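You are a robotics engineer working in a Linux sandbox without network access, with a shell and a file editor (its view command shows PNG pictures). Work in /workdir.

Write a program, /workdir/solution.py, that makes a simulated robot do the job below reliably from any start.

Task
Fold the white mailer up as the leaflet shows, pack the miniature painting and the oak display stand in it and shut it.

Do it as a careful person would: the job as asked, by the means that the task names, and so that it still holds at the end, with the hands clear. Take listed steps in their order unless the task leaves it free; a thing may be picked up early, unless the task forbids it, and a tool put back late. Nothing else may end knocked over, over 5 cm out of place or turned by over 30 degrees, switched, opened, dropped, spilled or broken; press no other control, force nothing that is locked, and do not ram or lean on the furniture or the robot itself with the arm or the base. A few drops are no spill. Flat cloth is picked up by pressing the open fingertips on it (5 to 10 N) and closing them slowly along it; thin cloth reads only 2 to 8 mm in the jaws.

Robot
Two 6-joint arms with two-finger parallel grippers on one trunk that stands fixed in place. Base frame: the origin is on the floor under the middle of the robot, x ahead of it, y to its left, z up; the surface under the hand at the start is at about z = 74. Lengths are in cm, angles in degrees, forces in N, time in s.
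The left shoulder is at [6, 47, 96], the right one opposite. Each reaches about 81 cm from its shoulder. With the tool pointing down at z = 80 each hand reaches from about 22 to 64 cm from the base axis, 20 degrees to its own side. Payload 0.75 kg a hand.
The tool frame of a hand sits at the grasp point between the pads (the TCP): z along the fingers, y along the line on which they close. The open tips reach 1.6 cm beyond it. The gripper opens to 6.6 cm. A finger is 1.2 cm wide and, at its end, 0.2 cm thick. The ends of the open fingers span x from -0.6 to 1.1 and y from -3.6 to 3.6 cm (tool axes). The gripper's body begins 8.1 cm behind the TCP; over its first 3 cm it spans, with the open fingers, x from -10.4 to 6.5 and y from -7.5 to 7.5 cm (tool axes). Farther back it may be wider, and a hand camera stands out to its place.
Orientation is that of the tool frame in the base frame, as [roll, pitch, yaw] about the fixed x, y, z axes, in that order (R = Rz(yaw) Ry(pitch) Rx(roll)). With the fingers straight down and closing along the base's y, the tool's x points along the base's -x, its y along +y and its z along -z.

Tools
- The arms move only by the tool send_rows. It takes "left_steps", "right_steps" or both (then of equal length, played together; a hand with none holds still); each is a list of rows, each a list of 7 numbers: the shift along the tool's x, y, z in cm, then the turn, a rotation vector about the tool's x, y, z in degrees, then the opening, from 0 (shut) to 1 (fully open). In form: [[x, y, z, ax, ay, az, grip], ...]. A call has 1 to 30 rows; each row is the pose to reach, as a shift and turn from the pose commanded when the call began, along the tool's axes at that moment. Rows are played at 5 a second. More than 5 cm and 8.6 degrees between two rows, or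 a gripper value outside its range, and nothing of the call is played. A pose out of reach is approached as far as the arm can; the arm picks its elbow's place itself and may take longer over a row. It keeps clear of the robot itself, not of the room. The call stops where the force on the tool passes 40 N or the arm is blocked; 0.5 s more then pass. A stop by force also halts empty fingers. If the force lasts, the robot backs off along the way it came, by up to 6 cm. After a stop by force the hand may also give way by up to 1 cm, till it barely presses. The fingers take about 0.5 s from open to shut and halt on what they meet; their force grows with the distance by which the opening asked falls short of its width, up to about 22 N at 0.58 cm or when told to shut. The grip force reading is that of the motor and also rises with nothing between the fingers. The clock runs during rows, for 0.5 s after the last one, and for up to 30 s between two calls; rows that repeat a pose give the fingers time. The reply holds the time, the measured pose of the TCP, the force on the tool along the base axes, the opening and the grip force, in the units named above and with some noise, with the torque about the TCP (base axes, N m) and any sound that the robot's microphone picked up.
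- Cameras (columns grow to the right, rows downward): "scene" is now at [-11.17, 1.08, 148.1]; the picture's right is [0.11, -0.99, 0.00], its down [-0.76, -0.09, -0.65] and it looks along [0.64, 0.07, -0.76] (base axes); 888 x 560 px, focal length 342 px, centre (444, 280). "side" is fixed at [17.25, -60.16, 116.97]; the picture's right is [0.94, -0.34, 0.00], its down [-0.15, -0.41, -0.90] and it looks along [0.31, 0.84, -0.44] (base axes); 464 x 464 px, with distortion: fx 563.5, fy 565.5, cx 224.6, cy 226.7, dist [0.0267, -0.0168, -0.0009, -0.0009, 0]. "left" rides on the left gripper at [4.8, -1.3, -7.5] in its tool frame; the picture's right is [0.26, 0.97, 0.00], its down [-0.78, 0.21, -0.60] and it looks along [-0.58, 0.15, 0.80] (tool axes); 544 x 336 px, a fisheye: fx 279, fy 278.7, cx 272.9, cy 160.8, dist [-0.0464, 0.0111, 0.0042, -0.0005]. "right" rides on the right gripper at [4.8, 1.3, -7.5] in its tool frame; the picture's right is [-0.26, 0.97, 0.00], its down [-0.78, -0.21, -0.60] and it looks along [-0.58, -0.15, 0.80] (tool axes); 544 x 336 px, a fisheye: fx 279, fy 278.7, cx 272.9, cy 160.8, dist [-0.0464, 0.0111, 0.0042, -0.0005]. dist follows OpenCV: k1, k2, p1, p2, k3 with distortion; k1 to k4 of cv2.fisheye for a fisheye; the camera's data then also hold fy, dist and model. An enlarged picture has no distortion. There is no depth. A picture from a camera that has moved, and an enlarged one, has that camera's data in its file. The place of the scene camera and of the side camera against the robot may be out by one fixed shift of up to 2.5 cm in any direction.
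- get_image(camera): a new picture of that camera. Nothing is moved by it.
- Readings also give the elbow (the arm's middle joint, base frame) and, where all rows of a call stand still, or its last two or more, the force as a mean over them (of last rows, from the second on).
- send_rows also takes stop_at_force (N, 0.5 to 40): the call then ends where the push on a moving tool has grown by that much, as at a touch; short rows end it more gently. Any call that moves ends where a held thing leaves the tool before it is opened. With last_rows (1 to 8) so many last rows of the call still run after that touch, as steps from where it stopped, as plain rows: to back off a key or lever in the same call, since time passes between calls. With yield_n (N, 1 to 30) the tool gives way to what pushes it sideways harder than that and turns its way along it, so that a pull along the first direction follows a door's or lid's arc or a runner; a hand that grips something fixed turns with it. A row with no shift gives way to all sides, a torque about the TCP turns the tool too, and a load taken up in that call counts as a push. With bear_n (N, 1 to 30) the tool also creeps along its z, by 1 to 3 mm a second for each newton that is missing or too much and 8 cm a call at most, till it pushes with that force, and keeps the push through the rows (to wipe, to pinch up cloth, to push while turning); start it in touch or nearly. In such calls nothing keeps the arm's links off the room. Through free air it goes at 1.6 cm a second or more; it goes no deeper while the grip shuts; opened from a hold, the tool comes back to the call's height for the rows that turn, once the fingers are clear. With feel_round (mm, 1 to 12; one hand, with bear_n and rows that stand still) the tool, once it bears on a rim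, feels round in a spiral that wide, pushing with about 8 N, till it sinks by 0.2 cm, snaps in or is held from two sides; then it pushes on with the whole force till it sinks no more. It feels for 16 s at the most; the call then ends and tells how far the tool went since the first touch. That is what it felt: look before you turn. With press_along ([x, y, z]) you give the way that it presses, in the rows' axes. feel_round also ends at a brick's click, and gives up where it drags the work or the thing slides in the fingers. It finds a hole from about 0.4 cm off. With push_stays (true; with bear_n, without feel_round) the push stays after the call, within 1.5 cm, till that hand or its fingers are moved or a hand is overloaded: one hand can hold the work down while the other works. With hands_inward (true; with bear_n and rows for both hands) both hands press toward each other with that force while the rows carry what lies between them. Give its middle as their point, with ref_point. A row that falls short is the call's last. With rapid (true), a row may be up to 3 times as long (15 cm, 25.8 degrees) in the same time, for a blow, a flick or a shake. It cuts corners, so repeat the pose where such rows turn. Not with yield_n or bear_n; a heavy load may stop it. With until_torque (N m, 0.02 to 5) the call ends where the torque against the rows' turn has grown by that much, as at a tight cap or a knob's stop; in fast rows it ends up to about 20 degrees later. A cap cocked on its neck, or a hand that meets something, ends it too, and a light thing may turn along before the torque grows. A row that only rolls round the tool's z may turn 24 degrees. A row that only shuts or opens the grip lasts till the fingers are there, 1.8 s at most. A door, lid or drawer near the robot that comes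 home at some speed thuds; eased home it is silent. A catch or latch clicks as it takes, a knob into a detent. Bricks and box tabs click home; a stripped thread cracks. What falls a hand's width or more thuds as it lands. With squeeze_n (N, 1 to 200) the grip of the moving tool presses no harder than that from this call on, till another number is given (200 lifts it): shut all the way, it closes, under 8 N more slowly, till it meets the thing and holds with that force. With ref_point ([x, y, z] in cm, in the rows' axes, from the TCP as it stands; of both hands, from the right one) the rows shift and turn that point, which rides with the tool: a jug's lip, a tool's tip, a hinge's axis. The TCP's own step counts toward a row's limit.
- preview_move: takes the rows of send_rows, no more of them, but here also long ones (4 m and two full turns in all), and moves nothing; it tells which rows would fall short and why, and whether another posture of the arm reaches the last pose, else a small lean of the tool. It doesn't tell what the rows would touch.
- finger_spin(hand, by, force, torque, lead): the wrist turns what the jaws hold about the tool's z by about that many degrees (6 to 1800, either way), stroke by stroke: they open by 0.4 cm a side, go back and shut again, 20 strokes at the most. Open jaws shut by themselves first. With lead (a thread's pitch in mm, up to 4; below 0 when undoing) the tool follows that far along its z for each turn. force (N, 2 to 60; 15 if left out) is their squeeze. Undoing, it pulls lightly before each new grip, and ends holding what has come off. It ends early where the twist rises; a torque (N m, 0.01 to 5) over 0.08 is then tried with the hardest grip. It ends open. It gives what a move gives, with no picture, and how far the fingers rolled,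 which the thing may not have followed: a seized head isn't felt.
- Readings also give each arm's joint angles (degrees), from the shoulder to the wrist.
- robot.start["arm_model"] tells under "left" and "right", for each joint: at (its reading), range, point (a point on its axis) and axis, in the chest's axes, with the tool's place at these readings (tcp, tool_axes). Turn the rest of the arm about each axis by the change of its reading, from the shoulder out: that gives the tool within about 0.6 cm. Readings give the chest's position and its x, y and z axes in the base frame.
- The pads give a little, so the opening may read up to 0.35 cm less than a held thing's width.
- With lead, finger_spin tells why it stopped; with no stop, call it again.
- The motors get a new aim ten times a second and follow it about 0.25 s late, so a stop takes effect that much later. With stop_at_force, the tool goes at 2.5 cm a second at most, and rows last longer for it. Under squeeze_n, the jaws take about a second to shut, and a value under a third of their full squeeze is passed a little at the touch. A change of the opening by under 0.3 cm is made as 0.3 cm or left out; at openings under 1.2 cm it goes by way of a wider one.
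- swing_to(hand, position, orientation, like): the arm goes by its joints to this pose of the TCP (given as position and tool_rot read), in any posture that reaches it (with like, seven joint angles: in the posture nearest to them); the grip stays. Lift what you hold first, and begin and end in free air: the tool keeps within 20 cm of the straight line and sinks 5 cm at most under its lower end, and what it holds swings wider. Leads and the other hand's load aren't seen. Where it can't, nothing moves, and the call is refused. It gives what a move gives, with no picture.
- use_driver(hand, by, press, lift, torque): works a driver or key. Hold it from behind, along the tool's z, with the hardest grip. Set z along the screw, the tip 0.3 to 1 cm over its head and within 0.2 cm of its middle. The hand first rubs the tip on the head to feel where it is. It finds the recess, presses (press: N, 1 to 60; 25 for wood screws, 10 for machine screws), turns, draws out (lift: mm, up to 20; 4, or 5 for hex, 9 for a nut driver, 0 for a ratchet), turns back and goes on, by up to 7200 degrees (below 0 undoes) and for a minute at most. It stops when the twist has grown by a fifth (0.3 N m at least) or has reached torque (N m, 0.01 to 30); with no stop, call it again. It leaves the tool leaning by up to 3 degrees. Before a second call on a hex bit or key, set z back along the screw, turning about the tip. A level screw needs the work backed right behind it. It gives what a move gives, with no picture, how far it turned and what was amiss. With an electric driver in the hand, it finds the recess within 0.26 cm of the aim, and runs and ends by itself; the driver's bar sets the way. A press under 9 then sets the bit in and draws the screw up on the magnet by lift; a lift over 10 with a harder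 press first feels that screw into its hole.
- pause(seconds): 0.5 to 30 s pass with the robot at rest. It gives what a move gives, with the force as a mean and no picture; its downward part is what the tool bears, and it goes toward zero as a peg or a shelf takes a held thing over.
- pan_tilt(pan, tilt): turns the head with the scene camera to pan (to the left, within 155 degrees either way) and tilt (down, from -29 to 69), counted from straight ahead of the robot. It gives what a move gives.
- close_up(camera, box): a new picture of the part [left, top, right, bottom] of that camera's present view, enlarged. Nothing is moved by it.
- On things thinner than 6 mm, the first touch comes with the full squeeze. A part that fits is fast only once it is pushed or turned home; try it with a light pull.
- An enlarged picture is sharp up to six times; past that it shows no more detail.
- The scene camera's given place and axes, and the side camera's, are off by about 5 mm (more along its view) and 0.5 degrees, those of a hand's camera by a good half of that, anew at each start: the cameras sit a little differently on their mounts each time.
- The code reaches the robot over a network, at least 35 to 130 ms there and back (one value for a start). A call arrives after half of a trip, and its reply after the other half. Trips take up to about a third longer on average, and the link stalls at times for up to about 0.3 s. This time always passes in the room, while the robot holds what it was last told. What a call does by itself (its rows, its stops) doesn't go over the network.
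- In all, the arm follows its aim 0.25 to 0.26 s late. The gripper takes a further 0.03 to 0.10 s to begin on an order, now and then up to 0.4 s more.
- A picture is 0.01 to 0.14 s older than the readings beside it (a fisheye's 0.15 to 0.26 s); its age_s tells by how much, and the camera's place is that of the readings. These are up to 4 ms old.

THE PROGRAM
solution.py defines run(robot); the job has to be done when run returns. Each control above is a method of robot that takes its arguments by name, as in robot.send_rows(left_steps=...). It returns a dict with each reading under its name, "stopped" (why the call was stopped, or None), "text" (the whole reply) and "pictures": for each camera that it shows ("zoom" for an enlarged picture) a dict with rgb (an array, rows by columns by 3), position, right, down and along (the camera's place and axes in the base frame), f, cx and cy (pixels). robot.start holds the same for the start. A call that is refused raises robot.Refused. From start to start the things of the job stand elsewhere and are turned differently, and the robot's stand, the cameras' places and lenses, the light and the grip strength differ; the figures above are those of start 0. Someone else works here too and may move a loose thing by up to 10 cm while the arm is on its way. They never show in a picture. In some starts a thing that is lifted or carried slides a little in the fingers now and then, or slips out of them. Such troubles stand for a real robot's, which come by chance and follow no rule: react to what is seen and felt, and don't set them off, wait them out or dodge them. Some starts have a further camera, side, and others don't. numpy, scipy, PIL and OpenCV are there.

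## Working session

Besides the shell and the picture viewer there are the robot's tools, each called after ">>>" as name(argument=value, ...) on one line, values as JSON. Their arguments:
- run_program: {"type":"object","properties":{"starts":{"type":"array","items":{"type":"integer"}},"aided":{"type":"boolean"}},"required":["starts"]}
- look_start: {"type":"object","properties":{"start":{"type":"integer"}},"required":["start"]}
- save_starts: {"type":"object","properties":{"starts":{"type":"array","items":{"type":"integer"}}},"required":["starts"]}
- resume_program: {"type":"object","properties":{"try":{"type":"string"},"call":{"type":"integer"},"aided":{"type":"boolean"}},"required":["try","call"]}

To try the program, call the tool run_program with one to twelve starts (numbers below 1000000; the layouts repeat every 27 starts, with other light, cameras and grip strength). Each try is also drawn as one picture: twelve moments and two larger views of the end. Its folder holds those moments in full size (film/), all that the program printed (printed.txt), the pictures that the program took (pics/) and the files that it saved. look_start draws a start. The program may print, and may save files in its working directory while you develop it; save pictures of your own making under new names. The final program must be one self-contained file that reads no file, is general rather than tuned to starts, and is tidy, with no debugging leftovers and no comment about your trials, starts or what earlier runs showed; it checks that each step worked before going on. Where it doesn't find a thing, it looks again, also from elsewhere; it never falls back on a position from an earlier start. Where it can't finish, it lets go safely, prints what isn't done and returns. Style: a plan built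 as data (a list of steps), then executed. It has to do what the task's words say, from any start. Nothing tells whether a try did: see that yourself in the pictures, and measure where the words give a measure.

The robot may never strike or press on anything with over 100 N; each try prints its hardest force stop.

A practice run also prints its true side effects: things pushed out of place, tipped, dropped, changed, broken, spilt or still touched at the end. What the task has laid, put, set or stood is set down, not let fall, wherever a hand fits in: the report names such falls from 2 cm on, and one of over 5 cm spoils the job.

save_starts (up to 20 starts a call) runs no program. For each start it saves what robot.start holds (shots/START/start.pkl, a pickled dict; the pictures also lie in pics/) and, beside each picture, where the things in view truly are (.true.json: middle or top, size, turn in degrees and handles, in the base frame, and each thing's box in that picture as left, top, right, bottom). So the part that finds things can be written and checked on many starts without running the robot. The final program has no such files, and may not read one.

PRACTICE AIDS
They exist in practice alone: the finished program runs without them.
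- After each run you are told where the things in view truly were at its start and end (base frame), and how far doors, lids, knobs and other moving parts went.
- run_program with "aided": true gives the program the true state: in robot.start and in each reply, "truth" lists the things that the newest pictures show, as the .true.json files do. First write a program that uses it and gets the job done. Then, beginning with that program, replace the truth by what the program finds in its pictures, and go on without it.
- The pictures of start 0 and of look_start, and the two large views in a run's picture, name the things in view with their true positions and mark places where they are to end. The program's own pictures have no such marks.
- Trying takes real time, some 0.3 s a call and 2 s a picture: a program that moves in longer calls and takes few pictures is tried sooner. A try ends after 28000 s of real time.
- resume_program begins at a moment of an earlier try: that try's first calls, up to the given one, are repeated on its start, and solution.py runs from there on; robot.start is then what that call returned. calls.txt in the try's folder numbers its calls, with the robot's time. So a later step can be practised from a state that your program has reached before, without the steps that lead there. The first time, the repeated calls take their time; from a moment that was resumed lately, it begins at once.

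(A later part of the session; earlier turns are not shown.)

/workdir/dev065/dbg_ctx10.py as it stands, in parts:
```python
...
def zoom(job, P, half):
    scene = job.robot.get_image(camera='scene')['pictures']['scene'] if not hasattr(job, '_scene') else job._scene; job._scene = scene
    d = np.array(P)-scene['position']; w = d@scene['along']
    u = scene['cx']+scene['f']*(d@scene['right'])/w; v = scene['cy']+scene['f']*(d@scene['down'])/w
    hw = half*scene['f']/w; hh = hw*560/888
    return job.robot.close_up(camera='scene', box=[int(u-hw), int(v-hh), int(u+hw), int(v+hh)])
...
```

>>> run_program(starts=[1,2,8,9,10,13,15,16], aided=true)

```text
start 1: the program ran to its end; ended at 1312 s after 679 calls; force stops 0; side effects: none; picture: runs/065_start1/film.png
truly, at the start (base frame, cm): white mailer middle [36.4, 16.6, 74.1], turned -71.0 degrees; miniature painting middle [42.9, 48.8, 74.9], turned -47.0 degrees; white mailer inside top [36.8, 16.8, 74.3], turned -71.0 degrees; oak display stand middle [43.7, -16.2, 74.8], turned 94.0 degrees; white mailer left wall top middle [31.3, 31.4, 74.1], turned to 0.0 degrees (shut 90.0, open 0.0); white mailer left outer wall middle [32.4, 28.3, 74.1], turned to -0.0 degrees (shut 90.0, open 0.0); white mailer left inner wall middle [30.2, 34.4, 74.1], turned to 0.0 degrees (shut 90.0, open 0.0); white mailer left back ear middle [40.6, 30.3, 74.1], turned to 0.0 degrees (shut 90.0, open 0.0); white mailer left front ear middle [24.6, 24.7, 74.1], turned to -0.0 degrees (shut 90.0, open 0.0); white mailer left lid wing middle [49.2, 32.1, 74.1], turned to 0.0 degrees (shut 90.0, open 0.0); white mailer back wall middle [44.5, 19.5, 74.1], turned to -0.0 degrees (shut 90.0, open 0.0); white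 mailer right front ear middle [32.2, 3.0, 74.1], turned to -0.0 degrees (shut 90.0, open 0.0); white mailer lid middle [52.5, 22.3, 74.1], turned to -0.0 degrees (shut 90.0, open 0.0); white mailer front wall middle [28.3, 13.8, 74.1], turned to 0.0 degrees (shut 90.0, open 0.0); white mailer right outer wall middle [40.5, 5.0, 74.1], turned to -0.0 degrees (shut 90.0, open 0.0); white mailer right wall top middle [41.5, 1.9, 74.1], turned to 0.0 degrees (shut 90.0, open 0.0)
truly, at the end (base frame, cm): white mailer middle [37.7, 4.7, 74.1], turned -88.0 degrees; miniature painting middle [38.0, 7.6, 75.2], turned -178.0 degrees; white mailer inside top [38.1, 4.7, 74.3], turned -88.0 degrees; oak display stand middle [39.0, 1.6, 75.1], turned -178.0 degrees; white mailer left wall top middle [37.3, 13.7, 80.1], turned to 79.3 degrees (shut 90.0, open 0.0); white mailer left outer wall middle [37.3, 14.1, 77.1], turned to 89.6 degrees (shut 90.0, open 0.0); white mailer left inner wall middle [37.3, 13.3, 77.3], turned to 99.9 degrees (shut 90.0, open 0.0); white mailer left front ear middle [34.1, 13.6, 77.0], turned to 89.5 degrees (shut 90.0, open 0.0); white mailer left back ear middle [40.4, 13.9, 76.9], turned to 89.5 degrees (shut 90.0, open 0.0); white mailer left lid wing middle [37.4, 12.6, 77.7], turned to 97.0 degrees (shut 90.0, open 0.0); white mailer right wall top middle [38.1, -4.3, 80.1], turned to 79.8 degrees (shut 90.0, open 0.0); white mailer right outer wall middle [38.1, -4.6, 77.1], turned to 89.6 degrees (shut 90.0, open 0.0); white mailer right front ear middle [34.9, -4.4, 77.0], turned to 89.5 degrees (shut 90.0, open 0.0); white mailer right inner wall middle [38.1, -3.9, 77.3], turned to 99.4 degrees (shut 90.0, open 0.0); white mailer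 right lid wing middle [38.1, -3.3, 77.7], turned to 95.6 degrees (shut 90.0, open 0.0); white mailer right back ear middle [41.2, -4.2, 76.9], turned to 89.5 degrees (shut 90.0, open 0.0)
truly, parts that move: white mailer left wall top turns from 90 (shut) to 0 (open) degrees: 0 at the start, -0.2 to 96.4 on the way, 79.3 at the end; white mailer left outer wall turns from 90 (shut) to 0 (open) degrees: -0 at the start, -0.1 to 90.4 on the way, 89.6 at the end; white mailer left inner wall turns from 90 (shut) to 0 (open) degrees: 0 at the start, 0 to 109.3 on the way, 99.9 at the end; white mailer left back ear turns from 90 (shut) to 0 (open) degrees: 0 at the start, -8.1 to 137.1 on the way, 89.5 at the end; white mailer left front ear turns from 90 (shut) to 0 (open) degrees: -0 at the start, -6.1 to 146.2 on the way, 89.5 at the end; white mailer left lid wing turns from 90 (shut) to 0 (open) degrees: 0 at the start, -21.9 to 162 on the way, 97 at the end; white mailer back wall turns from 90 (shut) to 0 (open) degrees: -0 at the start, -0.1 to 140 on the way, 91.1 at the end; white mailer right front ear turns from 90 (shut) to 0 (open) degrees: -0 at the start, -6.1 to 144.6 on the way, 89.5 at the end
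Try 1 to raise the front wall: the front is at 12 degrees
All done.

start 2: the program ran to its end; ended at 1360 s after 676 calls; force stops 0; side effects: none; picture: runs/065_start2/film.png
truly, at the start (base frame, cm): white mailer middle [30.1, 17.0, 74.1], turned -62.0 degrees; miniature painting middle [43.4, 48.2, 74.9], turned 16.0 degrees; white mailer inside top [30.5, 17.2, 74.3], turned -62.0 degrees; oak display stand middle [33.1, -24.4, 74.8], turned 71.0 degrees; white mailer right front ear middle [28.0, 2.9, 74.1], turned to -0.0 degrees (shut 90.0, open 0.0); white mailer right outer wall middle [35.9, 6.1, 74.1], turned to -0.0 degrees (shut 90.0, open 0.0); white mailer right wall top middle [37.4, 3.2, 74.1], turned to 0.0 degrees (shut 90.0, open 0.0); white mailer right inner wall middle [38.9, 0.4, 74.1], turned to 0.0 degrees (shut 90.0, open 0.0); white mailer front wall middle [22.5, 13.0, 74.1], turned to 0.0 degrees (shut 90.0, open 0.0); white mailer left lid wing middle [40.4, 34.2, 74.1], turned to 0.0 degrees (shut 90.0, open 0.0); white mailer left back ear middle [32.2, 31.1, 74.1], turned to 0.0 degrees (shut 90.0, open 0.0); white mailer right back ear middle [43.0, 10.8, 74.1], turned to 0.0 degrees (shut 90.0, open 0.0); white mailer left wall top middle [22.8, 30.7, 74.1], turned to 0.0 degrees (shut 90.0, open 0.0); white mailer left inner wall middle [21.3, 33.6, 74.1], turned to 0.0 degrees (shut 90.0, open 0.0); white mailer lid middle [45.2, 25.0, 74.1], turned to -0.0 degrees (shut 90.0, open 0.0); white mailer back wall middle [37.7, 21.0, 74.1], turned to -0.0 degrees (shut 90.0, open 0.0)
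truly, at the end (base frame, cm): white mailer middle [38.1, 2.7, 74.1], turned -89.0 degrees; miniature painting middle [38.5, 5.5, 75.2], turned -179.0 degrees; white mailer inside top [38.5, 2.7, 74.3], turned -89.0 degrees; oak display stand middle [39.1, -0.8, 75.1], turned 1.0 degrees; white mailer left wall top middle [38.0, 11.7, 80.1], turned to 78.9 degrees (shut 90.0, open 0.0); white mailer right wall top middle [38.2, -6.3, 80.1], turned to 80.7 degrees (shut 90.0, open 0.0); white mailer left outer wall middle [38.0, 12.0, 77.1], turned to 89.6 degrees (shut 90.0, open 0.0); white mailer left front ear middle [34.8, 11.7, 77.0], turned to 89.5 degrees (shut 90.0, open 0.0); white mailer left inner wall middle [38.0, 11.3, 77.3], turned to 100.3 degrees (shut 90.0, open 0.0); white mailer left lid wing middle [38.0, 10.7, 77.7], turned to 95.6 degrees (shut 90.0, open 0.0); white mailer left back ear middle [41.1, 11.7, 76.9], turned to 89.5 degrees (shut 90.0, open 0.0); white mailer right outer wall middle [38.2, -6.7, 77.1], turned to 89.6 degrees (shut 90.0, open 0.0); white mailer right front ear middle [35.0, -6.4, 77.0], turned to 89.5 degrees (shut 90.0, open 0.0); white mailer right inner wall middle [38.2, -6.0, 77.3], turned to 98.5 degrees (shut 90.0, open 0.0); white mailer right lid wing middle [38.2, -5.3, 77.7], turned to 95.5 degrees (shut 90.0, open 0.0); white mailer right back ear middle [41.3, -6.3, 76.9], turned to 89.5 degrees (shut 90.0, open 0.0)
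truly, parts that move: white mailer right front ear turns from 90 (shut) to 0 (open) degrees: -0 at the start, -6.2 to 142.9 on the way, 89.5 at the end; white mailer right outer wall turns from 90 (shut) to 0 (open) degrees: -0 at the start, -0.1 to 90.4 on the way, 89.6 at the end; white mailer right wall top turns from 90 (shut) to 0 (open) degrees: 0 at the start, -0.2 to 98.1 on the way, 80.7 at the end; white mailer right inner wall turns from 90 (shut) to 0 (open) degrees: 0 at the start, 0 to 108.4 on the way, 98.5 at the end; white mailer front wall turns from 90 (shut) to 0 (open) degrees: 0 at the start, 0 to 139.1 on the way, 89.2 at the end; white mailer left lid wing turns from 90 (shut) to 0 (open) degrees: 0 at the start, -22.3 to 159.6 on the way, 95.6 at the end; white mailer left back ear turns from 90 (shut) to 0 (open) degrees: 0 at the start, -8 to 140 on the way, 89.5 at the end; white mailer right back ear turns from 90 (shut) to 0 (open) degrees: 0 at the start, -1.3 to 135.7 on the way, 89.5 at the end
Try 1 to raise the front wall: the front is at 16 degrees
All done.

start 8: the program ran to its end; ended at 1472 s after 789 calls; force stops 1, the hardest at 40 N; side effects: none; picture: runs/065_start8/film.png
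truly, at the start (base frame, cm): white mailer middle [32.1, 16.1, 74.1], turned -125.0 degrees; miniature painting middle [40.9, 42.3, 74.9], turned -36.0 degrees; white mailer inside top [32.4, 15.9, 74.3], turned -125.0 degrees; oak display stand middle [49.2, -16.5, 74.8], turned -32.0 degrees; white mailer left inner wall middle [42.8, 31.6, 74.1], turned to 0.0 degrees (shut 90.0, open 0.0); white mailer left wall top middle [41.0, 28.9, 74.1], turned to 0.0 degrees (shut 90.0, open 0.0); white mailer left front ear middle [31.7, 30.4, 74.1], turned to -0.0 degrees (shut 90.0, open 0.0); white mailer left outer wall middle [39.1, 26.2, 74.1], turned to -0.0 degrees (shut 90.0, open 0.0); white mailer right back ear middle [32.5, 1.9, 74.1], turned to 0.0 degrees (shut 90.0, open 0.0); white mailer left back ear middle [45.6, 20.7, 74.1], turned to 0.0 degrees (shut 90.0, open 0.0); white mailer right wall top middle [23.2, 3.3, 74.1], turned to 0.0 degrees (shut 90.0, open 0.0); white mailer right inner wall middle [21.4, 0.7, 74.1], turned to 0.0 degrees (shut 90.0, open 0.0); white mailer right outer wall middle [25.1, 6.0, 74.1], turned to -0.0 degrees (shut 90.0, open 0.0); white mailer right lid wing middle [40.3, -2.1, 74.1], turned to 0.0 degrees (shut 90.0, open 0.0); white mailer front wall middle [25.1, 21.0, 74.1], turned to 0.0 degrees (shut 90.0, open 0.0); white mailer back wall middle [39.2, 11.2, 74.1], turned to -0.0 degrees (shut 90.0, open 0.0)
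truly, at the end (base frame, cm): white mailer middle [37.1, 5.4, 74.1], turned -87.0 degrees; miniature painting middle [40.8, 50.1, 74.9], turned 1.0 degrees; white mailer inside top [37.5, 5.4, 74.3], turned -87.0 degrees; oak display stand middle [48.0, -24.7, 74.8], turned 2.0 degrees; white mailer left lid wing middle [42.7, 16.1, 85.6], turned to -2.3 degrees (shut 90.0, open 0.0); white mailer right inner wall middle [38.1, -12.3, 77.1], turned to 40.0 degrees (shut 90.0, open 0.0); white mailer left wall top middle [36.6, 14.4, 80.1], turned to 78.3 degrees (shut 90.0, open 0.0); white mailer left outer wall middle [36.6, 14.7, 77.1], turned to 89.6 degrees (shut 90.0, open 0.0); white mailer right lid wing middle [43.7, -4.6, 85.6], turned to 0.1 degrees (shut 90.0, open 0.0); white mailer left inner wall middle [36.7, 14.0, 77.3], turned to 100.9 degrees (shut 90.0, open 0.0); white mailer left front ear middle [33.4, 14.2, 77.1], turned to 89.5 degrees (shut 90.0, open 0.0); white mailer left back ear middle [39.9, 14.6, 77.0], turned to 89.5 degrees (shut 90.0, open 0.0); white mailer right wall top middle [38.0, -10.1, 74.9], turned to 3.4 degrees (shut 90.0, open 0.0); white mailer tuck flap middle [43.5, 5.8, 93.6], turned to 0.1 degrees (shut 90.0, open 0.0); white mailer right outer wall middle [37.8, -6.9, 74.5], turned to 6.5 degrees (shut 90.0, open 0.0); white mailer right front ear middle [34.3, -4.4, 77.1], turned to 76.1 degrees (shut 90.0, open 0.0)
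truly, parts that move: white mailer left inner wall turns from 90 (shut) to 0 (open) degrees: 0 at the start, 0 to 111.2 on the way, 100.9 at the end; white mailer left wall top turns from 90 (shut) to 0 (open) degrees: 0 at the start, 0 to 98 on the way, 78.3 at the end; white mailer left front ear turns from 90 (shut) to 0 (open) degrees: -0 at the start, -6.7 to 142.3 on the way, 89.5 at the end; white mailer left outer wall turns from 90 (shut) to 0 (open) degrees: -0 at the start, -0 to 90.4 on the way, 89.6 at the end; white mailer right back ear turns from 90 (shut) to 0 (open) degrees: 0 at the start, -1.2 to 136.2 on the way, 80.7 at the end; white mailer left back ear turns from 90 (shut) to 0 (open) degrees: 0 at the start, -6.9 to 139.7 on the way, 89.5 at the end; white mailer right wall top turns from 90 (shut) to 0 (open) degrees: 0 at the start, -0.3 to 3.4 on the way, 3.4 at the end; white mailer right inner wall turns from 90 (shut) to 0 (open) degrees: 0 at the start, 0 to 52 on the way, 40 at the end
Try 1 to raise the front wall: the front is at 8 degrees
Try 1 to fold and lock the left side: stopped in row 2 (left hand): the force on the tool passed its limit at 40 N (the readings are from after the stop); the commanded pose is now the measured one
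Try 2 to fold and lock the left side: the mailer is not where it was
Try 3 to fold and lock the left side: the mailer is not where it was
Try 1 to fold and lock the right side: the right side does not stay up
Try 2 to fold and lock the right side: the right side does not stay up
Try 3 to fold and lock the right side: the right side does not stay up
Try 4 to fold and lock the right side: the right side does not stay up
Not done: 14 fold and lock the right side

start 9: the program ran to its end; ended at 1356 s after 680 calls; force stops 0; side effects: none; picture: runs/065_start9/film.png
truly, at the start (base frame, cm): white mailer middle [32.0, 18.6, 74.1], turned -113.0 degrees; miniature painting middle [31.8, 50.0, 74.9], turned 41.0 degrees; white mailer inside top [32.3, 18.5, 74.3], turned -113.0 degrees; oak display stand middle [44.6, -12.9, 74.8], turned 137.0 degrees; white mailer right wall top middle [25.9, 4.3, 74.1], turned to 0.0 degrees (shut 90.0, open 0.0); white mailer right outer wall middle [27.2, 7.3, 74.1], turned to -0.0 degrees (shut 90.0, open 0.0); white mailer right inner wall middle [24.7, 1.3, 74.1], turned to 0.0 degrees (shut 90.0, open 0.0); white mailer right back ear middle [35.3, 4.8, 74.1], turned to 0.0 degrees (shut 90.0, open 0.0); white mailer right front ear middle [19.7, 11.3, 74.1], turned to -0.0 degrees (shut 90.0, open 0.0); white mailer right lid wing middle [43.7, 2.4, 74.1], turned to 0.0 degrees (shut 90.0, open 0.0); white mailer left front ear middle [28.6, 32.5, 74.1], turned to -0.0 degrees (shut 90.0, open 0.0); white mailer back wall middle [39.9, 15.3, 74.1], turned to -0.0 degrees (shut 90.0, open 0.0); white mailer front wall middle [24.1, 22.0, 74.1], turned to 0.0 degrees (shut 90.0, open 0.0);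 white mailer left wall top middle [38.0, 33.0, 74.1], turned to 0.0 degrees (shut 90.0, open 0.0); white mailer left inner wall middle [39.3, 36.0, 74.1], turned to 0.0 degrees (shut 90.0, open 0.0); white mailer left outer wall middle [36.7, 30.0, 74.1], turned to -0.0 degrees (shut 90.0, open 0.0)
truly, at the end (base frame, cm): white mailer middle [37.9, 4.1, 74.1], turned -92.0 degrees; miniature painting middle [38.3, 6.8, 75.2], turned 180.0 degrees; white mailer inside top [38.3, 4.1, 74.3], turned -92.0 degrees; oak display stand middle [39.1, 0.8, 75.1], turned -1.0 degrees; white mailer left wall top middle [38.2, 13.1, 80.1], turned to 77.8 degrees (shut 90.0, open 0.0); white mailer left outer wall middle [38.2, 13.4, 77.1], turned to 89.7 degrees (shut 90.0, open 0.0); white mailer left front ear middle [35.0, 13.2, 77.0], turned to 89.5 degrees (shut 90.0, open 0.0); white mailer left inner wall middle [38.2, 12.7, 77.3], turned to 101.4 degrees (shut 90.0, open 0.0); white mailer left lid wing middle [38.2, 12.1, 77.7], turned to 95.1 degrees (shut 90.0, open 0.0); paint rag middle [48.6, -49.8, 92.3], its own corners [[48.4, -51.4, 91.4], [41.8, -59.9, 91.1], [35.6, -44.0, 91.6], [59.3, -41.1, 91.3]], 49% lying open; white mailer left back ear middle [41.3, 13.0, 76.9], turned to 89.5 degrees (shut 90.0, open 0.0); white mailer right wall top middle [37.6, -4.9, 80.1], turned to 80.1 degrees (shut 90.0, open 0.0); white mailer right outer wall middle [37.6, -5.3, 77.1], turned to 89.6 degrees (shut 90.0, open 0.0); white mailer right front ear middle [34.4, -4.8, 77.0], turned to 89.5 degrees (shut 90.0, open 0.0); white mailer right inner wall middle [37.6, -4.5, 77.3], turned to 99.1 degrees (shut 90.0, open 0.0); white mailer right back ear middle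 [40.7, -5.0, 76.9], turned to 89.5 degrees (shut 90.0, open 0.0)
truly, parts that move: white mailer right wall top turns from 90 (shut) to 0 (open) degrees: 0 at the start, -0.2 to 98 on the way, 80.1 at the end; white mailer right outer wall turns from 90 (shut) to 0 (open) degrees: -0 at the start, -0 to 90.4 on the way, 89.6 at the end; white mailer right inner wall turns from 90 (shut) to 0 (open) degrees: 0 at the start, 0 to 108 on the way, 99.1 at the end; white mailer right back ear turns from 90 (shut) to 0 (open) degrees: 0 at the start, -1.2 to 138.5 on the way, 89.5 at the end; white mailer right front ear turns from 90 (shut) to 0 (open) degrees: -0 at the start, -7.7 to 145 on the way, 89.5 at the end; white mailer right lid wing turns from 90 (shut) to 0 (open) degrees: 0 at the start, 0 to 160.8 on the way, 96.3 at the end; white mailer left front ear turns from 90 (shut) to 0 (open) degrees: -0 at the start, -7.7 to 150.1 on the way, 89.5 at the end; white mailer back wall turns from 90 (shut) to 0 (open) degrees: -0 at the start, -0 to 137.3 on the way, 91.1 at the end
All done.

start 10: the program ran to its end; ended at 1299 s after 675 calls; force stops 1, the hardest at 40 N; side effects: none; picture: runs/065_start10/film.png
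truly, at the start (base frame, cm): white mailer middle [30.6, 15.4, 74.1], turned -78.0 degrees; miniature painting middle [52.3, 40.7, 74.9], turned 147.0 degrees; white mailer inside top [31.0, 15.5, 74.3], turned -78.0 degrees; oak display stand middle [42.1, -11.6, 74.8], turned -146.0 degrees; white mailer right front ear middle [24.7, 2.4, 74.1], turned to -0.0 degrees (shut 90.0, open 0.0); white mailer right wall top middle [33.8, 0.2, 74.1], turned to 0.0 degrees (shut 90.0, open 0.0); white mailer right outer wall middle [33.1, 3.4, 74.1], turned to -0.0 degrees (shut 90.0, open 0.0); white mailer right inner wall middle [34.5, -3.0, 74.1], turned to 0.0 degrees (shut 90.0, open 0.0); white mailer right back ear middle [41.3, 5.9, 74.1], turned to 0.0 degrees (shut 90.0, open 0.0); white mailer front wall middle [22.2, 13.6, 74.1], turned to 0.0 degrees (shut 90.0, open 0.0); white mailer back wall middle [39.0, 17.2, 74.1], turned to -0.0 degrees (shut 90.0, open 0.0); white mailer left inner wall middle [26.7, 33.8, 74.1], turned to 0.0 degrees (shut 90.0, open 0.0); white mailer left wall top middle [27.4, 30.7, 74.1], turned to 0.0 degrees (shut 90.0, open 0.0); white mailer left back ear middle [36.5, 28.4, 74.1], turned to 0.0 degrees (shut 90.0, open 0.0); white mailer left outer wall middle [28.1, 27.4, 74.1], turned to -0.0 degrees (shut 90.0, open 0.0); white mailer right lid wing middle [49.5, 8.8, 74.1], turned to 0.0 degrees (shut 90.0, open 0.0)
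truly, at the end (base frame, cm): white mailer middle [38.1, 3.7, 74.1], turned -89.0 degrees; miniature painting middle [38.4, 6.5, 75.2], turned 2.0 degrees; white mailer inside top [38.5, 3.7, 74.3], turned -89.0 degrees; oak display stand middle [39.2, 0.4, 75.1], turned 2.0 degrees; white mailer left wall top middle [37.8, 12.7, 80.1], turned to 79.4 degrees (shut 90.0, open 0.0); white mailer left outer wall middle [37.8, 13.0, 77.1], turned to 89.6 degrees (shut 90.0, open 0.0); paint rag middle [48.6, -49.8, 92.3], its own corners [[48.4, -51.4, 91.4], [41.9, -59.9, 91.1], [35.6, -43.9, 91.6], [59.3, -41.1, 91.3]], 49% lying open; white mailer left inner wall middle [37.9, 12.3, 77.3], turned to 99.8 degrees (shut 90.0, open 0.0); white mailer left front ear middle [34.7, 12.6, 77.0], turned to 89.5 degrees (shut 90.0, open 0.0); white mailer left lid wing middle [37.9, 11.7, 77.7], turned to 94.6 degrees (shut 90.0, open 0.0); white mailer left back ear middle [40.9, 12.8, 76.9], turned to 89.5 degrees (shut 90.0, open 0.0); white mailer right wall top middle [38.3, -5.3, 80.1], turned to 82.1 degrees (shut 90.0, open 0.0); white mailer right outer wall middle [38.3, -5.7, 77.1], turned to 89.6 degrees (shut 90.0, open 0.0); white mailer right front ear middle [35.1, -5.4, 77.0], turned to 89.5 degrees (shut 90.0, open 0.0); white mailer right inner wall middle [38.3, -5.0, 77.2], turned to 97.1 degrees (shut 90.0, open 0.0); white mailer right lid wing middle [38.3, -4.4, 77.7], turned to 93.8 degrees (shut 90.0, open 0.0)
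truly, parts that move: white mailer right front ear turns from 90 (shut) to 0 (open) degrees: -0 at the start, -6.7 to 138.2 on the way, 89.5 at the end; white mailer right wall top turns from 90 (shut) to 0 (open) degrees: 0 at the start, -0.3 to 98.1 on the way, 82.1 at the end; white mailer right outer wall turns from 90 (shut) to 0 (open) degrees: -0 at the start, -0 to 90.4 on the way, 89.6 at the end; white mailer right inner wall turns from 90 (shut) to 0 (open) degrees: 0 at the start, 0 to 107.6 on the way, 97.1 at the end; white mailer right back ear turns from 90 (shut) to 0 (open) degrees: 0 at the start, -1.3 to 133.2 on the way, 89.5 at the end; white mailer front wall turns from 90 (shut) to 0 (open) degrees: 0 at the start, 0 to 139.4 on the way, 89.3 at the end; white mailer back wall turns from 90 (shut) to 0 (open) degrees: -0 at the start, -0 to 140.9 on the way, 91.1 at the end; white mailer left inner wall turns from 90 (shut) to 0 (open) degrees: 0 at the start, 0 to 108.1 on the way, 99.8 at the end
Try 1 to raise the front wall: the front is at 11 degrees
All done.

start 13: the program ran to its end; ended at 1376 s after 708 calls; force stops 0; side effects: none; picture: runs/065_start13/film.png
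truly, at the start (base frame, cm): white mailer middle [30.0, 16.8, 74.1], turned -113.0 degrees; miniature painting middle [43.8, 50.1, 74.9], turned -126.0 degrees; white mailer inside top [30.4, 16.6, 74.3], turned -113.0 degrees; oak display stand middle [30.2, -13.3, 74.8], turned -117.0 degrees; white mailer right outer wall middle [25.2, 5.5, 74.1], turned to -0.0 degrees (shut 90.0, open 0.0); white mailer right back ear middle [33.3, 2.9, 74.1], turned to 0.0 degrees (shut 90.0, open 0.0); white mailer right wall top middle [23.9, 2.5, 74.1], turned to 0.0 degrees (shut 90.0, open 0.0); white mailer right inner wall middle [22.6, -0.5, 74.1], turned to 0.0 degrees (shut 90.0, open 0.0); white mailer right front ear middle [17.7, 9.6, 74.1], turned to -0.0 degrees (shut 90.0, open 0.0); white mailer right lid wing middle [41.7, 0.5, 74.1], turned to 0.0 degrees (shut 90.0, open 0.0); white mailer back wall middle [38.0, 13.4, 74.1], turned to -0.0 degrees (shut 90.0, open 0.0); white mailer front wall middle [22.2, 20.2, 74.1], turned to 0.0 degrees (shut 90.0, open 0.0); white mailer lid middle [45.7, 10.1, 74.1], turned to -0.0 degrees (shut 90.0, open 0.0); white mailer left wall top middle [36.2, 31.1, 74.1], turned to 0.0 degrees (shut 90.0, open 0.0); white mailer left inner wall middle [37.5, 34.1, 74.1], turned to 0.0 degrees (shut 90.0, open 0.0); white mailer left front ear middle [26.8, 30.7, 74.1], turned to -0.0 degrees (shut 90.0, open 0.0)
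truly, at the end (base frame, cm): white mailer middle [38.0, 3.1, 74.1], turned -91.0 degrees; miniature painting middle [38.5, 6.0, 75.2], turned 179.0 degrees; white mailer inside top [38.4, 3.1, 74.3], turned -91.0 degrees; oak display stand middle [38.6, -0.2, 75.1], turned 179.0 degrees; white mailer left wall top middle [38.2, 12.2, 80.1], turned to 77.6 degrees (shut 90.0, open 0.0); white mailer left outer wall middle [38.2, 12.5, 77.1], turned to 89.7 degrees (shut 90.0, open 0.0); white mailer right wall top middle [37.8, -5.9, 80.1], turned to 82.5 degrees (shut 90.0, open 0.0); white mailer left front ear middle [35.0, 12.2, 77.0], turned to 89.5 degrees (shut 90.0, open 0.0); white mailer left inner wall middle [38.2, 11.8, 77.3], turned to 101.5 degrees (shut 90.0, open 0.0); white mailer left lid wing middle [38.2, 11.1, 77.7], turned to 95.2 degrees (shut 90.0, open 0.0); white mailer left back ear middle [41.3, 12.1, 76.9], turned to 89.5 degrees (shut 90.0, open 0.0); white mailer right outer wall middle [37.8, -6.2, 77.1], turned to 89.6 degrees (shut 90.0, open 0.0); white mailer right front ear middle [34.6, -5.8, 77.0], turned to 89.5 degrees (shut 90.0, open 0.0); white mailer right inner wall middle [37.8, -5.5, 77.2], turned to 96.8 degrees (shut 90.0, open 0.0); white mailer right back ear middle [40.9, -5.9, 76.9], turned to 89.5 degrees (shut 90.0, open 0.0); white mailer right lid wing middle [37.9, -4.9, 77.7], turned to 95.4 degrees (shut 90.0, open 0.0)
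truly, parts that move: white mailer right outer wall turns from 90 (shut) to 0 (open) degrees: -0 at the start, -0 to 90.4 on the way, 89.6 at the end; white mailer right back ear turns from 90 (shut) to 0 (open) degrees: 0 at the start, -1.2 to 130.9 on the way, 89.5 at the end; white mailer right wall top turns from 90 (shut) to 0 (open) degrees: 0 at the start, -0.3 to 98.1 on the way, 82.5 at the end; white mailer right inner wall turns from 90 (shut) to 0 (open) degrees: 0 at the start, 0 to 108.6 on the way, 96.8 at the end; white mailer right front ear turns from 90 (shut) to 0 (open) degrees: -0 at the start, -7.6 to 142.7 on the way, 89.5 at the end; white mailer right lid wing turns from 90 (shut) to 0 (open) degrees: 0 at the start, -0.3 to 159.4 on the way, 95.4 at the end; white mailer back wall turns from 90 (shut) to 0 (open) degrees: -0 at the start, -0 to 137.4 on the way, 91.2 at the end; white mailer front wall turns from 90 (shut) to 0 (open) degrees: 0 at the start, 0 to 140 on the way, 89.2 at the end
Try 1 to raise the front wall: the front is at 14 degrees
Try 2 to raise the front wall: the front is at 53 degrees
All done.

start 15: the program ran to its end; ended at 1355 s after 675 calls; force stops 0; side effects: none; picture: runs/065_start15/film.png
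truly, at the start (base frame, cm): white mailer middle [30.6, 12.6, 74.1], turned -104.0 degrees; miniature painting middle [35.2, 47.1, 74.9], turned 132.0 degrees; white mailer inside top [31.0, 12.5, 74.3], turned -104.0 degrees; oak display stand middle [38.4, -13.4, 74.8], turned -101.0 degrees; white mailer right outer wall middle [27.7, 0.7, 74.1], turned to -0.0 degrees (shut 90.0, open 0.0); white mailer right wall top middle [26.9, -2.5, 74.1], turned to 0.0 degrees (shut 90.0, open 0.0); white mailer right inner wall middle [26.2, -5.7, 74.1], turned to 0.0 degrees (shut 90.0, open 0.0); white mailer right back ear middle [36.1, -0.5, 74.1], turned to 0.0 degrees (shut 90.0, open 0.0); white mailer right front ear middle [19.6, 3.4, 74.1], turned to -0.0 degrees (shut 90.0, open 0.0); white mailer back wall middle [39.0, 10.6, 74.1], turned to -0.0 degrees (shut 90.0, open 0.0); white mailer right lid wing middle [44.8, -1.5, 74.1], turned to 0.0 degrees (shut 90.0, open 0.0); white mailer front wall middle [22.3, 14.6, 74.1], turned to 0.0 degrees (shut 90.0, open 0.0); white mailer lid middle [47.2, 8.6, 74.1], turned to -0.0 degrees (shut 90.0, open 0.0); white mailer left inner wall middle [35.0, 30.9, 74.1], turned to 0.0 degrees (shut 90.0, open 0.0); white mailer left wall top middle [34.3, 27.8, 74.1], turned to 0.0 degrees (shut 90.0, open 0.0); white mailer left outer wall middle [33.5, 24.6, 74.1], turned to -0.0 degrees (shut 90.0, open 0.0)
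truly, at the end (base frame, cm): white mailer middle [38.4, 4.3, 74.1], turned -87.0 degrees; miniature painting middle [38.7, 7.2, 75.2], turned 3.0 degrees; white mailer inside top [38.8, 4.3, 74.3], turned -87.0 degrees; oak display stand middle [39.6, 1.3, 75.1], turned -177.0 degrees; white mailer left wall top middle [37.9, 13.3, 80.1], turned to 80.2 degrees (shut 90.0, open 0.0); white mailer left outer wall middle [37.9, 13.6, 77.1], turned to 89.6 degrees (shut 90.0, open 0.0); white mailer left inner wall middle [37.9, 12.9, 77.3], turned to 99.0 degrees (shut 90.0, open 0.0); white mailer left front ear middle [34.7, 13.1, 77.0], turned to 89.5 degrees (shut 90.0, open 0.0); white mailer left lid wing middle [38.0, 12.2, 77.7], turned to 96.3 degrees (shut 90.0, open 0.0); white mailer left back ear middle [41.0, 13.4, 76.9], turned to 89.5 degrees (shut 90.0, open 0.0); white mailer right wall top middle [38.8, -4.7, 80.1], turned to 81.1 degrees (shut 90.0, open 0.0); white mailer right outer wall middle [38.8, -5.1, 77.1], turned to 89.6 degrees (shut 90.0, open 0.0); white mailer right front ear middle [35.6, -4.9, 77.0], turned to 89.5 degrees (shut 90.0, open 0.0); white mailer right inner wall middle [38.8, -4.4, 77.3], turned to 98.1 degrees (shut 90.0, open 0.0); white mailer right lid wing middle [38.8, -3.7, 77.7], turned to 96.6 degrees (shut 90.0, open 0.0); white mailer right back ear middle [41.9, -4.6, 76.9], turned to 89.5 degrees (shut 90.0, open 0.0)
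truly, parts that move: white mailer right outer wall turns from 90 (shut) to 0 (open) degrees: -0 at the start, -0.1 to 90.4 on the way, 89.6 at the end; white mailer right wall top turns from 90 (shut) to 0 (open) degrees: 0 at the start, 0 to 98.1 on the way, 81.1 at the end; white mailer right inner wall turns from 90 (shut) to 0 (open) degrees: 0 at the start, 0 to 109.7 on the way, 98.1 at the end; white mailer right back ear turns from 90 (shut) to 0 (open) degrees: 0 at the start, -1.3 to 137.6 on the way, 89.5 at the end; white mailer right front ear turns from 90 (shut) to 0 (open) degrees: -0 at the start, -6.5 to 143.7 on the way, 89.5 at the end; white mailer back wall turns from 90 (shut) to 0 (open) degrees: -0 at the start, -0 to 139.5 on the way, 91.2 at the end; white mailer right lid wing turns from 90 (shut) to 0 (open) degrees: 0 at the start, -0.3 to 161.7 on the way, 96.6 at the end; white mailer front wall turns from 90 (shut) to 0 (open) degrees: 0 at the start, 0 to 139.2 on the way, 89.3 at the end
Try 1 to raise the front wall: the front is at 12 degrees
All done.

start 16: the program ran to its end; ended at 1315 s after 686 calls; force stops 0; side effects: none; picture: runs/065_start16/film.png
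truly, at the start (base frame, cm): white mailer middle [34.3, 12.6, 74.1], turned -111.0 degrees; miniature painting middle [27.1, 37.5, 74.9], turned -57.0 degrees; white mailer inside top [34.7, 12.4, 74.3], turned -111.0 degrees; oak display stand middle [39.7, -15.2, 74.8], turned -173.0 degrees; white mailer right wall top middle [28.8, -2.0, 74.1], turned to 0.0 degrees (shut 90.0, open 0.0); white mailer right inner wall middle [27.6, -5.0, 74.1], turned to 0.0 degrees (shut 90.0, open 0.0); white mailer right outer wall middle [29.9, 1.1, 74.1], turned to -0.0 degrees (shut 90.0, open 0.0); white mailer left inner wall middle [41.1, 30.1, 74.1], turned to 0.0 degrees (shut 90.0, open 0.0); white mailer left front ear middle [30.6, 26.3, 74.1], turned to -0.0 degrees (shut 90.0, open 0.0); white mailer left wall top middle [39.9, 27.1, 74.1], turned to 0.0 degrees (shut 90.0, open 0.0); white mailer right back ear middle [38.1, -1.2, 74.1], turned to 0.0 degrees (shut 90.0, open 0.0); white mailer right front ear middle [22.3, 4.9, 74.1], turned to -0.0 degrees (shut 90.0, open 0.0); white mailer left outer wall middle [38.8, 24.1, 74.1], turned to 0.0 degrees (shut 90.0, open 0.0); white mailer right lid wing middle [46.6, -3.2, 74.1], turned to 0.0 degrees (shut 90.0, open 0.0); white mailer back wall middle [42.4, 9.5, 74.1], turned to -0.0 degrees (shut 90.0, open 0.0); white mailer front wall middle [26.3, 15.6, 74.1], turned to -0.0 degrees (shut 90.0, open 0.0)
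truly, at the end (base frame, cm): white mailer middle [37.6, 4.0, 74.1], turned -89.0 degrees; miniature painting middle [37.9, 6.9, 75.2], turned -179.0 degrees; white mailer inside top [38.0, 4.0, 74.3], turned -89.0 degrees; oak display stand middle [38.8, 1.0, 75.1], turned 1.0 degrees; white mailer left wall top middle [37.5, 13.0, 80.1], turned to 80.4 degrees (shut 90.0, open 0.0); white mailer left outer wall middle [37.5, 13.3, 77.1], turned to 89.6 degrees (shut 90.0, open 0.0); white mailer left inner wall middle [37.5, 12.6, 77.3], turned to 98.8 degrees (shut 90.0, open 0.0); white mailer left front ear middle [34.3, 12.9, 77.0], turned to 89.5 degrees (shut 90.0, open 0.0); white mailer left lid wing middle [37.6, 11.9, 77.7], turned to 95.9 degrees (shut 90.0, open 0.0); white mailer left back ear middle [40.6, 13.0, 76.9], turned to 89.5 degrees (shut 90.0, open 0.0); white mailer right wall top middle [37.7, -5.1, 80.1], turned to 80.7 degrees (shut 90.0, open 0.0); white mailer right outer wall middle [37.7, -5.4, 77.1], turned to 89.6 degrees (shut 90.0, open 0.0); white mailer right front ear middle [34.5, -5.1, 77.0], turned to 89.5 degrees (shut 90.0, open 0.0); white mailer right inner wall middle [37.7, -4.7, 77.3], turned to 98.5 degrees (shut 90.0, open 0.0); white mailer right lid wing middle [37.7, -4.0, 77.7], turned to 95.4 degrees (shut 90.0, open 0.0); white mailer right back ear middle [40.8, -5.0, 76.9], turned to 89.5 degrees (shut 90.0, open 0.0)
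truly, parts that move: white mailer right wall top turns from 90 (shut) to 0 (open) degrees: 0 at the start, 0 to 98.6 on the way, 80.7 at the end; white mailer right inner wall turns from 90 (shut) to 0 (open) degrees: 0 at the start, 0 to 107.8 on the way, 98.5 at the end; white mailer right outer wall turns from 90 (shut) to 0 (open) degrees: -0 at the start, -0.1 to 90.4 on the way, 89.6 at the end; white mailer left inner wall turns from 90 (shut) to 0 (open) degrees: 0 at the start, 0 to 108.2 on the way, 98.8 at the end; white mailer left front ear turns from 90 (shut) to 0 (open) degrees: -0 at the start, -5.9 to 148.6 on the way, 89.5 at the end; white mailer left wall top turns from 90 (shut) to 0 (open) degrees: 0 at the start, -0.2 to 98 on the way, 80.4 at the end; white mailer right back ear turns from 90 (shut) to 0 (open) degrees: 0 at the start, -1.2 to 136.9 on the way, 89.5 at the end; white mailer right front ear turns from 90 (shut) to 0 (open) degrees: -0 at the start, -5.9 to 149 on the way, 89.5 at the end
Try 1 to raise the front wall: the front is at 8 degrees
All done.
```

```bash
cd /workdir; mkdir -p dev065 && cp dev/*.py dev065/; for s in 1 2 9 10 13 15 16; do tail -1 runs/065_start$s/log.txt | cut -c1-200; done; python3 - <<'E'
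import cv2,numpy as np,glob,os
ims=[]
for s in (1,2,8,9,10,13,15,16):
    fs=sorted(glob.glob(f'/workdir/runs/065_start{s}/pics/*zoom.png'),key=lambda f:int(os.path.basename(f).split('_')[0]))
    ims.append(cv2.resize(cv2.imread(fs[-1]),(400,252),interpolation=cv2.INTER_AREA))
cv2.imwrite('/workdir/tmp/a.png',np.vstack([np.hstack(ims[:4]),np.hstack(ims[4:])]))
E
awk '/^== 13/,/^== 14/' runs/065_start8/log.txt | cut -c1-200 | grep -v "land:\|touched\|hold:" | head -75
```

```text
end x=38 y=5 yaw=-88 tilt=0 Ltop=79 Lout=90 Lin=100 LbE=90 LfE=90 LW=97 b=91 RfE=90 lid=91 f=89 Rout=90 Rtop=80 Rin=99 RbE=90 tuck=88 RW=96
end x=38 y=3 yaw=-89 tilt=0 RfE=90 Rout=90 Rtop=81 Rin=98 f=89 LW=96 LbE=90 RbE=90 Ltop=79 Lin=100 lid=91 b=91 LfE=90 RW=96 Lout=90 tuck=88
end x=38 y=4 yaw=-92 tilt=0 Rtop=80 Rout=90 Rin=99 RbE=90 RfE=90 RW=96 LfE=90 b=91 f=89 Ltop=78 Lin=101 Lout=90 lid=91 tuck=88 LbE=90 LW=95
end x=38 y=4 yaw=-89 tilt=0 RfE=90 Rtop=82 Rout=90 Rin=97 RbE=90 f=89 b=91 Lin=100 Ltop=79 LbE=90 Lout=90 RW=94 LfE=90 lid=91 LW=95 tuck=88
end x=38 y=3 yaw=-91 tilt=0 Rout=90 RbE=90 Rtop=82 Rin=97 RfE=90 RW=95 b=91 f=89 lid=91 Ltop=78 Lin=102 LfE=90 tuck=88 LbE=90 Lout=90 LW=95
end x=38 y=4 yaw=-87 tilt=0 Rout=90 Rtop=81 Rin=98 RbE=90 RfE=90 b=91 RW=97 f=89 lid=91 Lin=99 Ltop=80 Lout=90 LbE=90 LfE=90 LW=96 tuck=88
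end x=38 y=4 yaw=-89 tilt=0 Rtop=81 Rin=98 Rout=90 Lin=99 LfE=90 Ltop=80 RbE=90 RfE=90 Lout=90 RW=95 b=91 f=89 lid=91 LbE=90 LW=96 tuck=88
== 13 fold and lock the left side t=740
  look#54 left ok 56 0.89 err -0.03,0.29,-0.03,-0.13,-0.20,0.31 at 37.83,3.76,-89.38 off 0.3,-0.8,-1.4
755 brace:10 r 9.29,1.57,3.71 m-0.0,-0.1,-0.1 gap3.6 g0 F13,-5,7 
756 brace:11 r 9.12,4.19,3.73 m0.2,0.0,-0.1 gap3.6 g0 F13,-9,7 f=91
758 grip:2 r 8.84,4.33,3.70 m0.2,-0.1,-0.1 gap1.83 g0 F8,-6,5 
761 brace:13 r 8.63,3.69,2.55 m0.4,0.2,-0.1 gap0.27 g10 F12,-10,14 box 37.5,4.5,-88 b=81 f=89 RbE=91
763 grip:2 r 8.74,3.46,2.18 m0.2,0.4,0.2 gap0.21 g18 F-8,0,14 b=87 f=88 RbE=89
766 rise:2 l -3.59,-2.18,13.68 m-0.0,-0.0,0.3 gap0.0 g26 F-0,-1,-8 
770 aside:3 l -27.20,-1.53,18.96 m-0.1,0.0,0.0 gap6.6 g0 F6,13,-3 box 37.6,4.5,-89
  look#55 scene ok 230 0.79 err -0.04,0.02,-0.00,-0.00,-0.00,0.02 at 37.96,3.89,-89.67 off 0.4,-0.6,-0.7 f=88/88 b=88/87 lid=-1/0
  look#56 scene ok 220 0.76 err 0.10,-0.01,-0.00,-0.00,0.00,-0.14 at 37.91,3.89,-89.57 off 0.3,-0.6,-0.6 f=88/88 b=87/87 lid=0/0 Lout=1/0 Ltop=1/0 Lin=22/23
774 raise_side:11 l -24.05,-2.04,6.02 o10.79 m0.0,0.2,-0.0 gap6.6 g0 F-2,3,6 
776 raise_side:12 l -22.56,-1.87,0.65 o5.44 m-0.0,0.1,0.3 gap6.6 g0 F-4,-8,8 
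780 raise_side:13 l -8.57,-1.79,8.52 o13.34 m0.0,-0.0,-0.0 gap6.6 g0 F-9,-9,4 box 37.8,4.5,-90 LfE=89 Lin=34 Lout=84 Ltop=6 RfE=83
  wait 
788 raise_side:17 l -21.42,-2.67,9.23 o14.04 m-0.0,0.0,0.2 gap6.6 g0 F5,11,-8 Lin=25 Ltop=1
790 aside:3 l -27.09,-1.64,18.86 m-0.0,-0.1,0.1 gap6.6 g0 F-0,1,-10 RbE=87
  look#57 scene ok 233 0.81 err -0.09,-0.02,-0.00,0.01,0.00,0.25 at 38.26,3.80,-90.98 off 0.4,-0.7,-1.0 f=88/88 b=88/87 lid=-1/0 Lout=45/85 Ltop=2/1 Lin=24/25
794 roll_side:13 l -17.18,-1.16,6.20 o3.85 m0.0,-0.0,0.0 gap3.0 g0 F-3,-8,7 LfE=85 Lout=45
799 roll_side:16 l -6.46,-1.44,6.35 o4.96 m-0.4,0.2,0.1 gap4.17 g0 F-10,-6,8 LbE=90 LfE=90 Lin=47 Lout=90 Ltop=53
800 roll_side:16 l -6.23,-1.58,4.67 o3.85 m-0.3,0.4,0.2 gap3.63 g1 F-8,-7,7 Lin=53 Lout=85 Ltop=77
801 roll_side:16 l -6.44,-1.45,2.89 o2.49 m-0.0,0.3,0.4 gap3.33 g1 F-9,-7,6 Lin=56 Lout=89 Ltop=95
803 roll_side:16 l -6.23,-1.38,1.54 o1.43 m0.0,0.2,0.1 gap3.33 g1 F-9,-7,5 Lin=58 Ltop=98
804 grip:2 l -8.55,-1.03,1.83 m-0.4,-0.2,-0.3 gap2.04 g15 F6,3,1 box 38.4,4.7,-93 f=86 Lin=79 Ltop=86 RbE=84 RfE=80
809 roll_side:23 l -8.95,-0.78,1.64 m-0.0,-0.4,-0.5 gap0.87 g18 F-2,1,25 box 38.5,4.5,-93 b=91 Lin=110 Ltop=70
  wait 
813 roll_side:23 l -8.93,-0.79,1.51 m-0.0,-0.4,-0.4 gap0.87 g19 F-14,-6,26 
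  wait 
817 roll_side:23 l -8.94,-0.78,1.50 m-0.0,-0.4,-0.4 gap0.87 g19 F-1,4,33 
  wait 
820 roll_side:23 l -8.97,-0.77,1.47 m-0.0,-0.4,-0.4 gap0.87 g19 F1,4,36 
  wait 
824 roll_side:25 l -9.09,-1.06,1.45 m0.1,-0.1,0.1 gap2.49 g0 F13,9,-10 Lin=104
826 roll_side:16 l -6.79,-1.33,2.63 o2.25 m0.3,0.1,0.7 gap3.3 g0 F13,8,-8 Lin=88
827 roll_side:16 l -6.31,-1.27,1.68 o1.58 m0.1,0.1,-0.0 gap3.3 g0 F-12,-7,6 Ltop=68
828 grip:2 l -8.88,-1.27,1.62 m-0.1,0.1,-0.1 gap0.87 g15 F10,6,-3 Lin=111 Ltop=69
830 roll_side:23 l -8.89,-1.21,1.66 m-0.1,0.0,-0.6 gap0.87 g23 F1,-3,25 
  wait 
834 roll_side:23 l -8.87,-1.19,1.68 m-0.1,-0.0,-0.6 gap0.87 g23 F-12,-12,31 
  wait 
  ! send_rows ['stopped in row 2 (left hand): the force on the tool passed its limit at 40 N (the readings are from after the stop); the commanded pose is now the measured one']
839 roll_side:23 l -8.84,-1.20,1.65 m-0.0,0.0,-0.0 gap0.87 g23 F-4,-1,0 
# Try 1 to fold and lock the left side: stopped in row 2 (left hand): the force on the tool passed its limit at 40 N (the readings are from after the stop); the commanded pose is now the measured one
840 withdraw:5 l -8.80,-1.21,1.68 m-0.0,0.0,-0.0 gap2.37 g0 F-2,-0,-1 Lin=100
842 withdraw:11 l -8.85,-3.94,8.40 m-0.0,-0.0,0.2 gap6.57 g0 F11,9,-7 box 38.6,4.6,-94 LfE=85 Lin=66 Lout=52 Ltop=51
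843 withdraw:11 l -8.93,-4.06,11.76 m0.1,0.1,0.2 gap6.57 g0 F-2,-1,-10 
845 withdraw:11 l -20.77,-3.90,16.23 m-0.2,-0.1,-0.2 gap6.57 g0 F11,9,-3 
848 withdraw:5 r 9.09,3.44,1.99 m-0.0,-0.0,-0.0 gap1.71 g0 F-0,-1,0 box 38.7,4.6,-93 b=82 LbE=83 RbE=81
849 withdraw:11 r 9.38,-1.38,7.12 m-0.2,-0.2,0.3 gap6.6 g0 F-15,6,-8 f=83
850 withdraw:11 r 9.01,-1.35,11.99 m0.2,-0.2,0.0 gap6.6 g0 F2,-2,-9 
852 withdraw:11 r 21.04,-1.54,15.94 m-0.0,-0.0,0.1 gap6.6 g0 F-14,6,-5 
  look#58 scene ok 234 0.64 err 0.23,-0.20,-0.00,0.01,0.01,-0.43 at 39.01,3.79,-94.02 off 0.2,-0.8,-1.0 f=84/83 b=82/82 lid=-0/0 Lout=52/51 Ltop=41/51 Lin=75/66
  look#59 left ok 54 0.87 err -0.05,0.20,-0.03,-0.06,-0.04,0.62 at 39.04,3.64,-94.53 off 0.2,-1.0,-1.5
872 brace:10 r 9.24,2.43,3.75 m0.0,-0.0,-0.1 gap3.51 g0 F15,-6,6 b=84
873 brace:11 r 9.10,4.01,3.66 m0.2,0.2,-0.1 gap3.51 g0 F17,-10,8 box 38.7,5.5,-95 b=82 f=92 LfE=88 Lin=66 Lout=48
874 grip:2 r 8.94,4.13,3.62 m0.0,0.1,-0.0 gap1.74 g0 F17,-8,8 RbE=72
879 brace:13 r 8.09,3.47,2.99 m0.9,0.4,-0.6 gap0.24 g9 F7,-9,12 box 38.7,5.4,-96 b=86 f=90 RbE=87
880 grip:2 r 8.10,3.33,2.82 m0.9,0.6,-0.4 gap0.21 g18 F-9,-3,18 b=89 LfE=86
883 rise:2 l -3.60,-2.27,13.89 m-0.0,0.1,0.1 gap0.0 g26 F2,1,-8 box 38.9,5.3,-97 b=92 f=88 LbE=87
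888 aside:3 l -27.02,-5.18,19.09 m0.0,0.0,-0.1 gap6.6 g0 F5,14,-1 LbE=88
  look#60 scene ok 145 0.51 err -0.12,0.11,-0.00,0.00,0.00,0.32 at 39.49,4.60,-98.35 off 0.5,-0.6,-1.4 f=88/88 b=93/92 lid=-0/-0
890 square_walls:11 r 9.09,3.85,2.61 m0.6,0.4,-0.1 gap0.21 g19 F6,-6,6 box 39.4,5.2,-98 tilt1
  look#61 scene ok 170 0.60 err -0.15,0.02,-0.00,0.00,-0.00,0.33 at 39.91,4.59,-99.09 off 0.5,-0.6,-1.1 f=89/88 b=93/92 lid=-0/-0
892 unbrace:2 r 9.55,3.96,2.54 m0.1,-0.0,-0.1 gap3.0 g0 F0,-0,-2 box 39.8,4.9,-97 b=82 LbE=83 RbE=81
894 unbrace:3 r 9.48,1.59,10.53 m0.2,-0.3,-0.1 gap3.0 g0 F3,0,-9 f=83
  look#62 left NO 16 0.27 err 0.15,-0.04,-0.26,0.04,0.06,-1.55 at 39.91,4.59,-99.09 off 0.0,-0.3,-2.1
  look#63 scene NO 44 0.20 err 0.04,0.21,0.02,0.02,0.03,0.12 at 39.91,4.59,-99.09 off 0.0,-0.3,-2.1
# Try 2 to fold and lock the left side: the mailer is not where it was
901 withdraw:5 l -3.61,-2.22,8.80 m0.0,-0.0,0.0 gap0.0 g19 F0,-0,-1 
903 withdraw:11 l -5.55,-2.51,15.61 m-0.0,-0.1,0.4 gap0.0 g19 F-0,-2,-8 
903 withdraw:11 l -5.53,-2.57,15.72 m-0.1,-0.0,0.3 gap0.0 g20 F12,15,-2 
906 withdraw:11 l -21.05,-2.64,19.91 m0.1,0.1,0.1 gap0.0 g19 F4,12,-3 
909 withdraw:5 r 9.14,1.63,11.21 m0.0,-0.0,-0.0 gap4.5 g0 F10,-3,-2 
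911 withdraw:11 r 9.66,-3.07,16.68 m-0.1,-0.1,0.1 gap4.5 g0 F-16,3,-4 
912 withdraw:11 r 9.58,-3.12,16.69 m0.0,-0.1,0.1 gap4.5 g0 F-19,2,-3 
```

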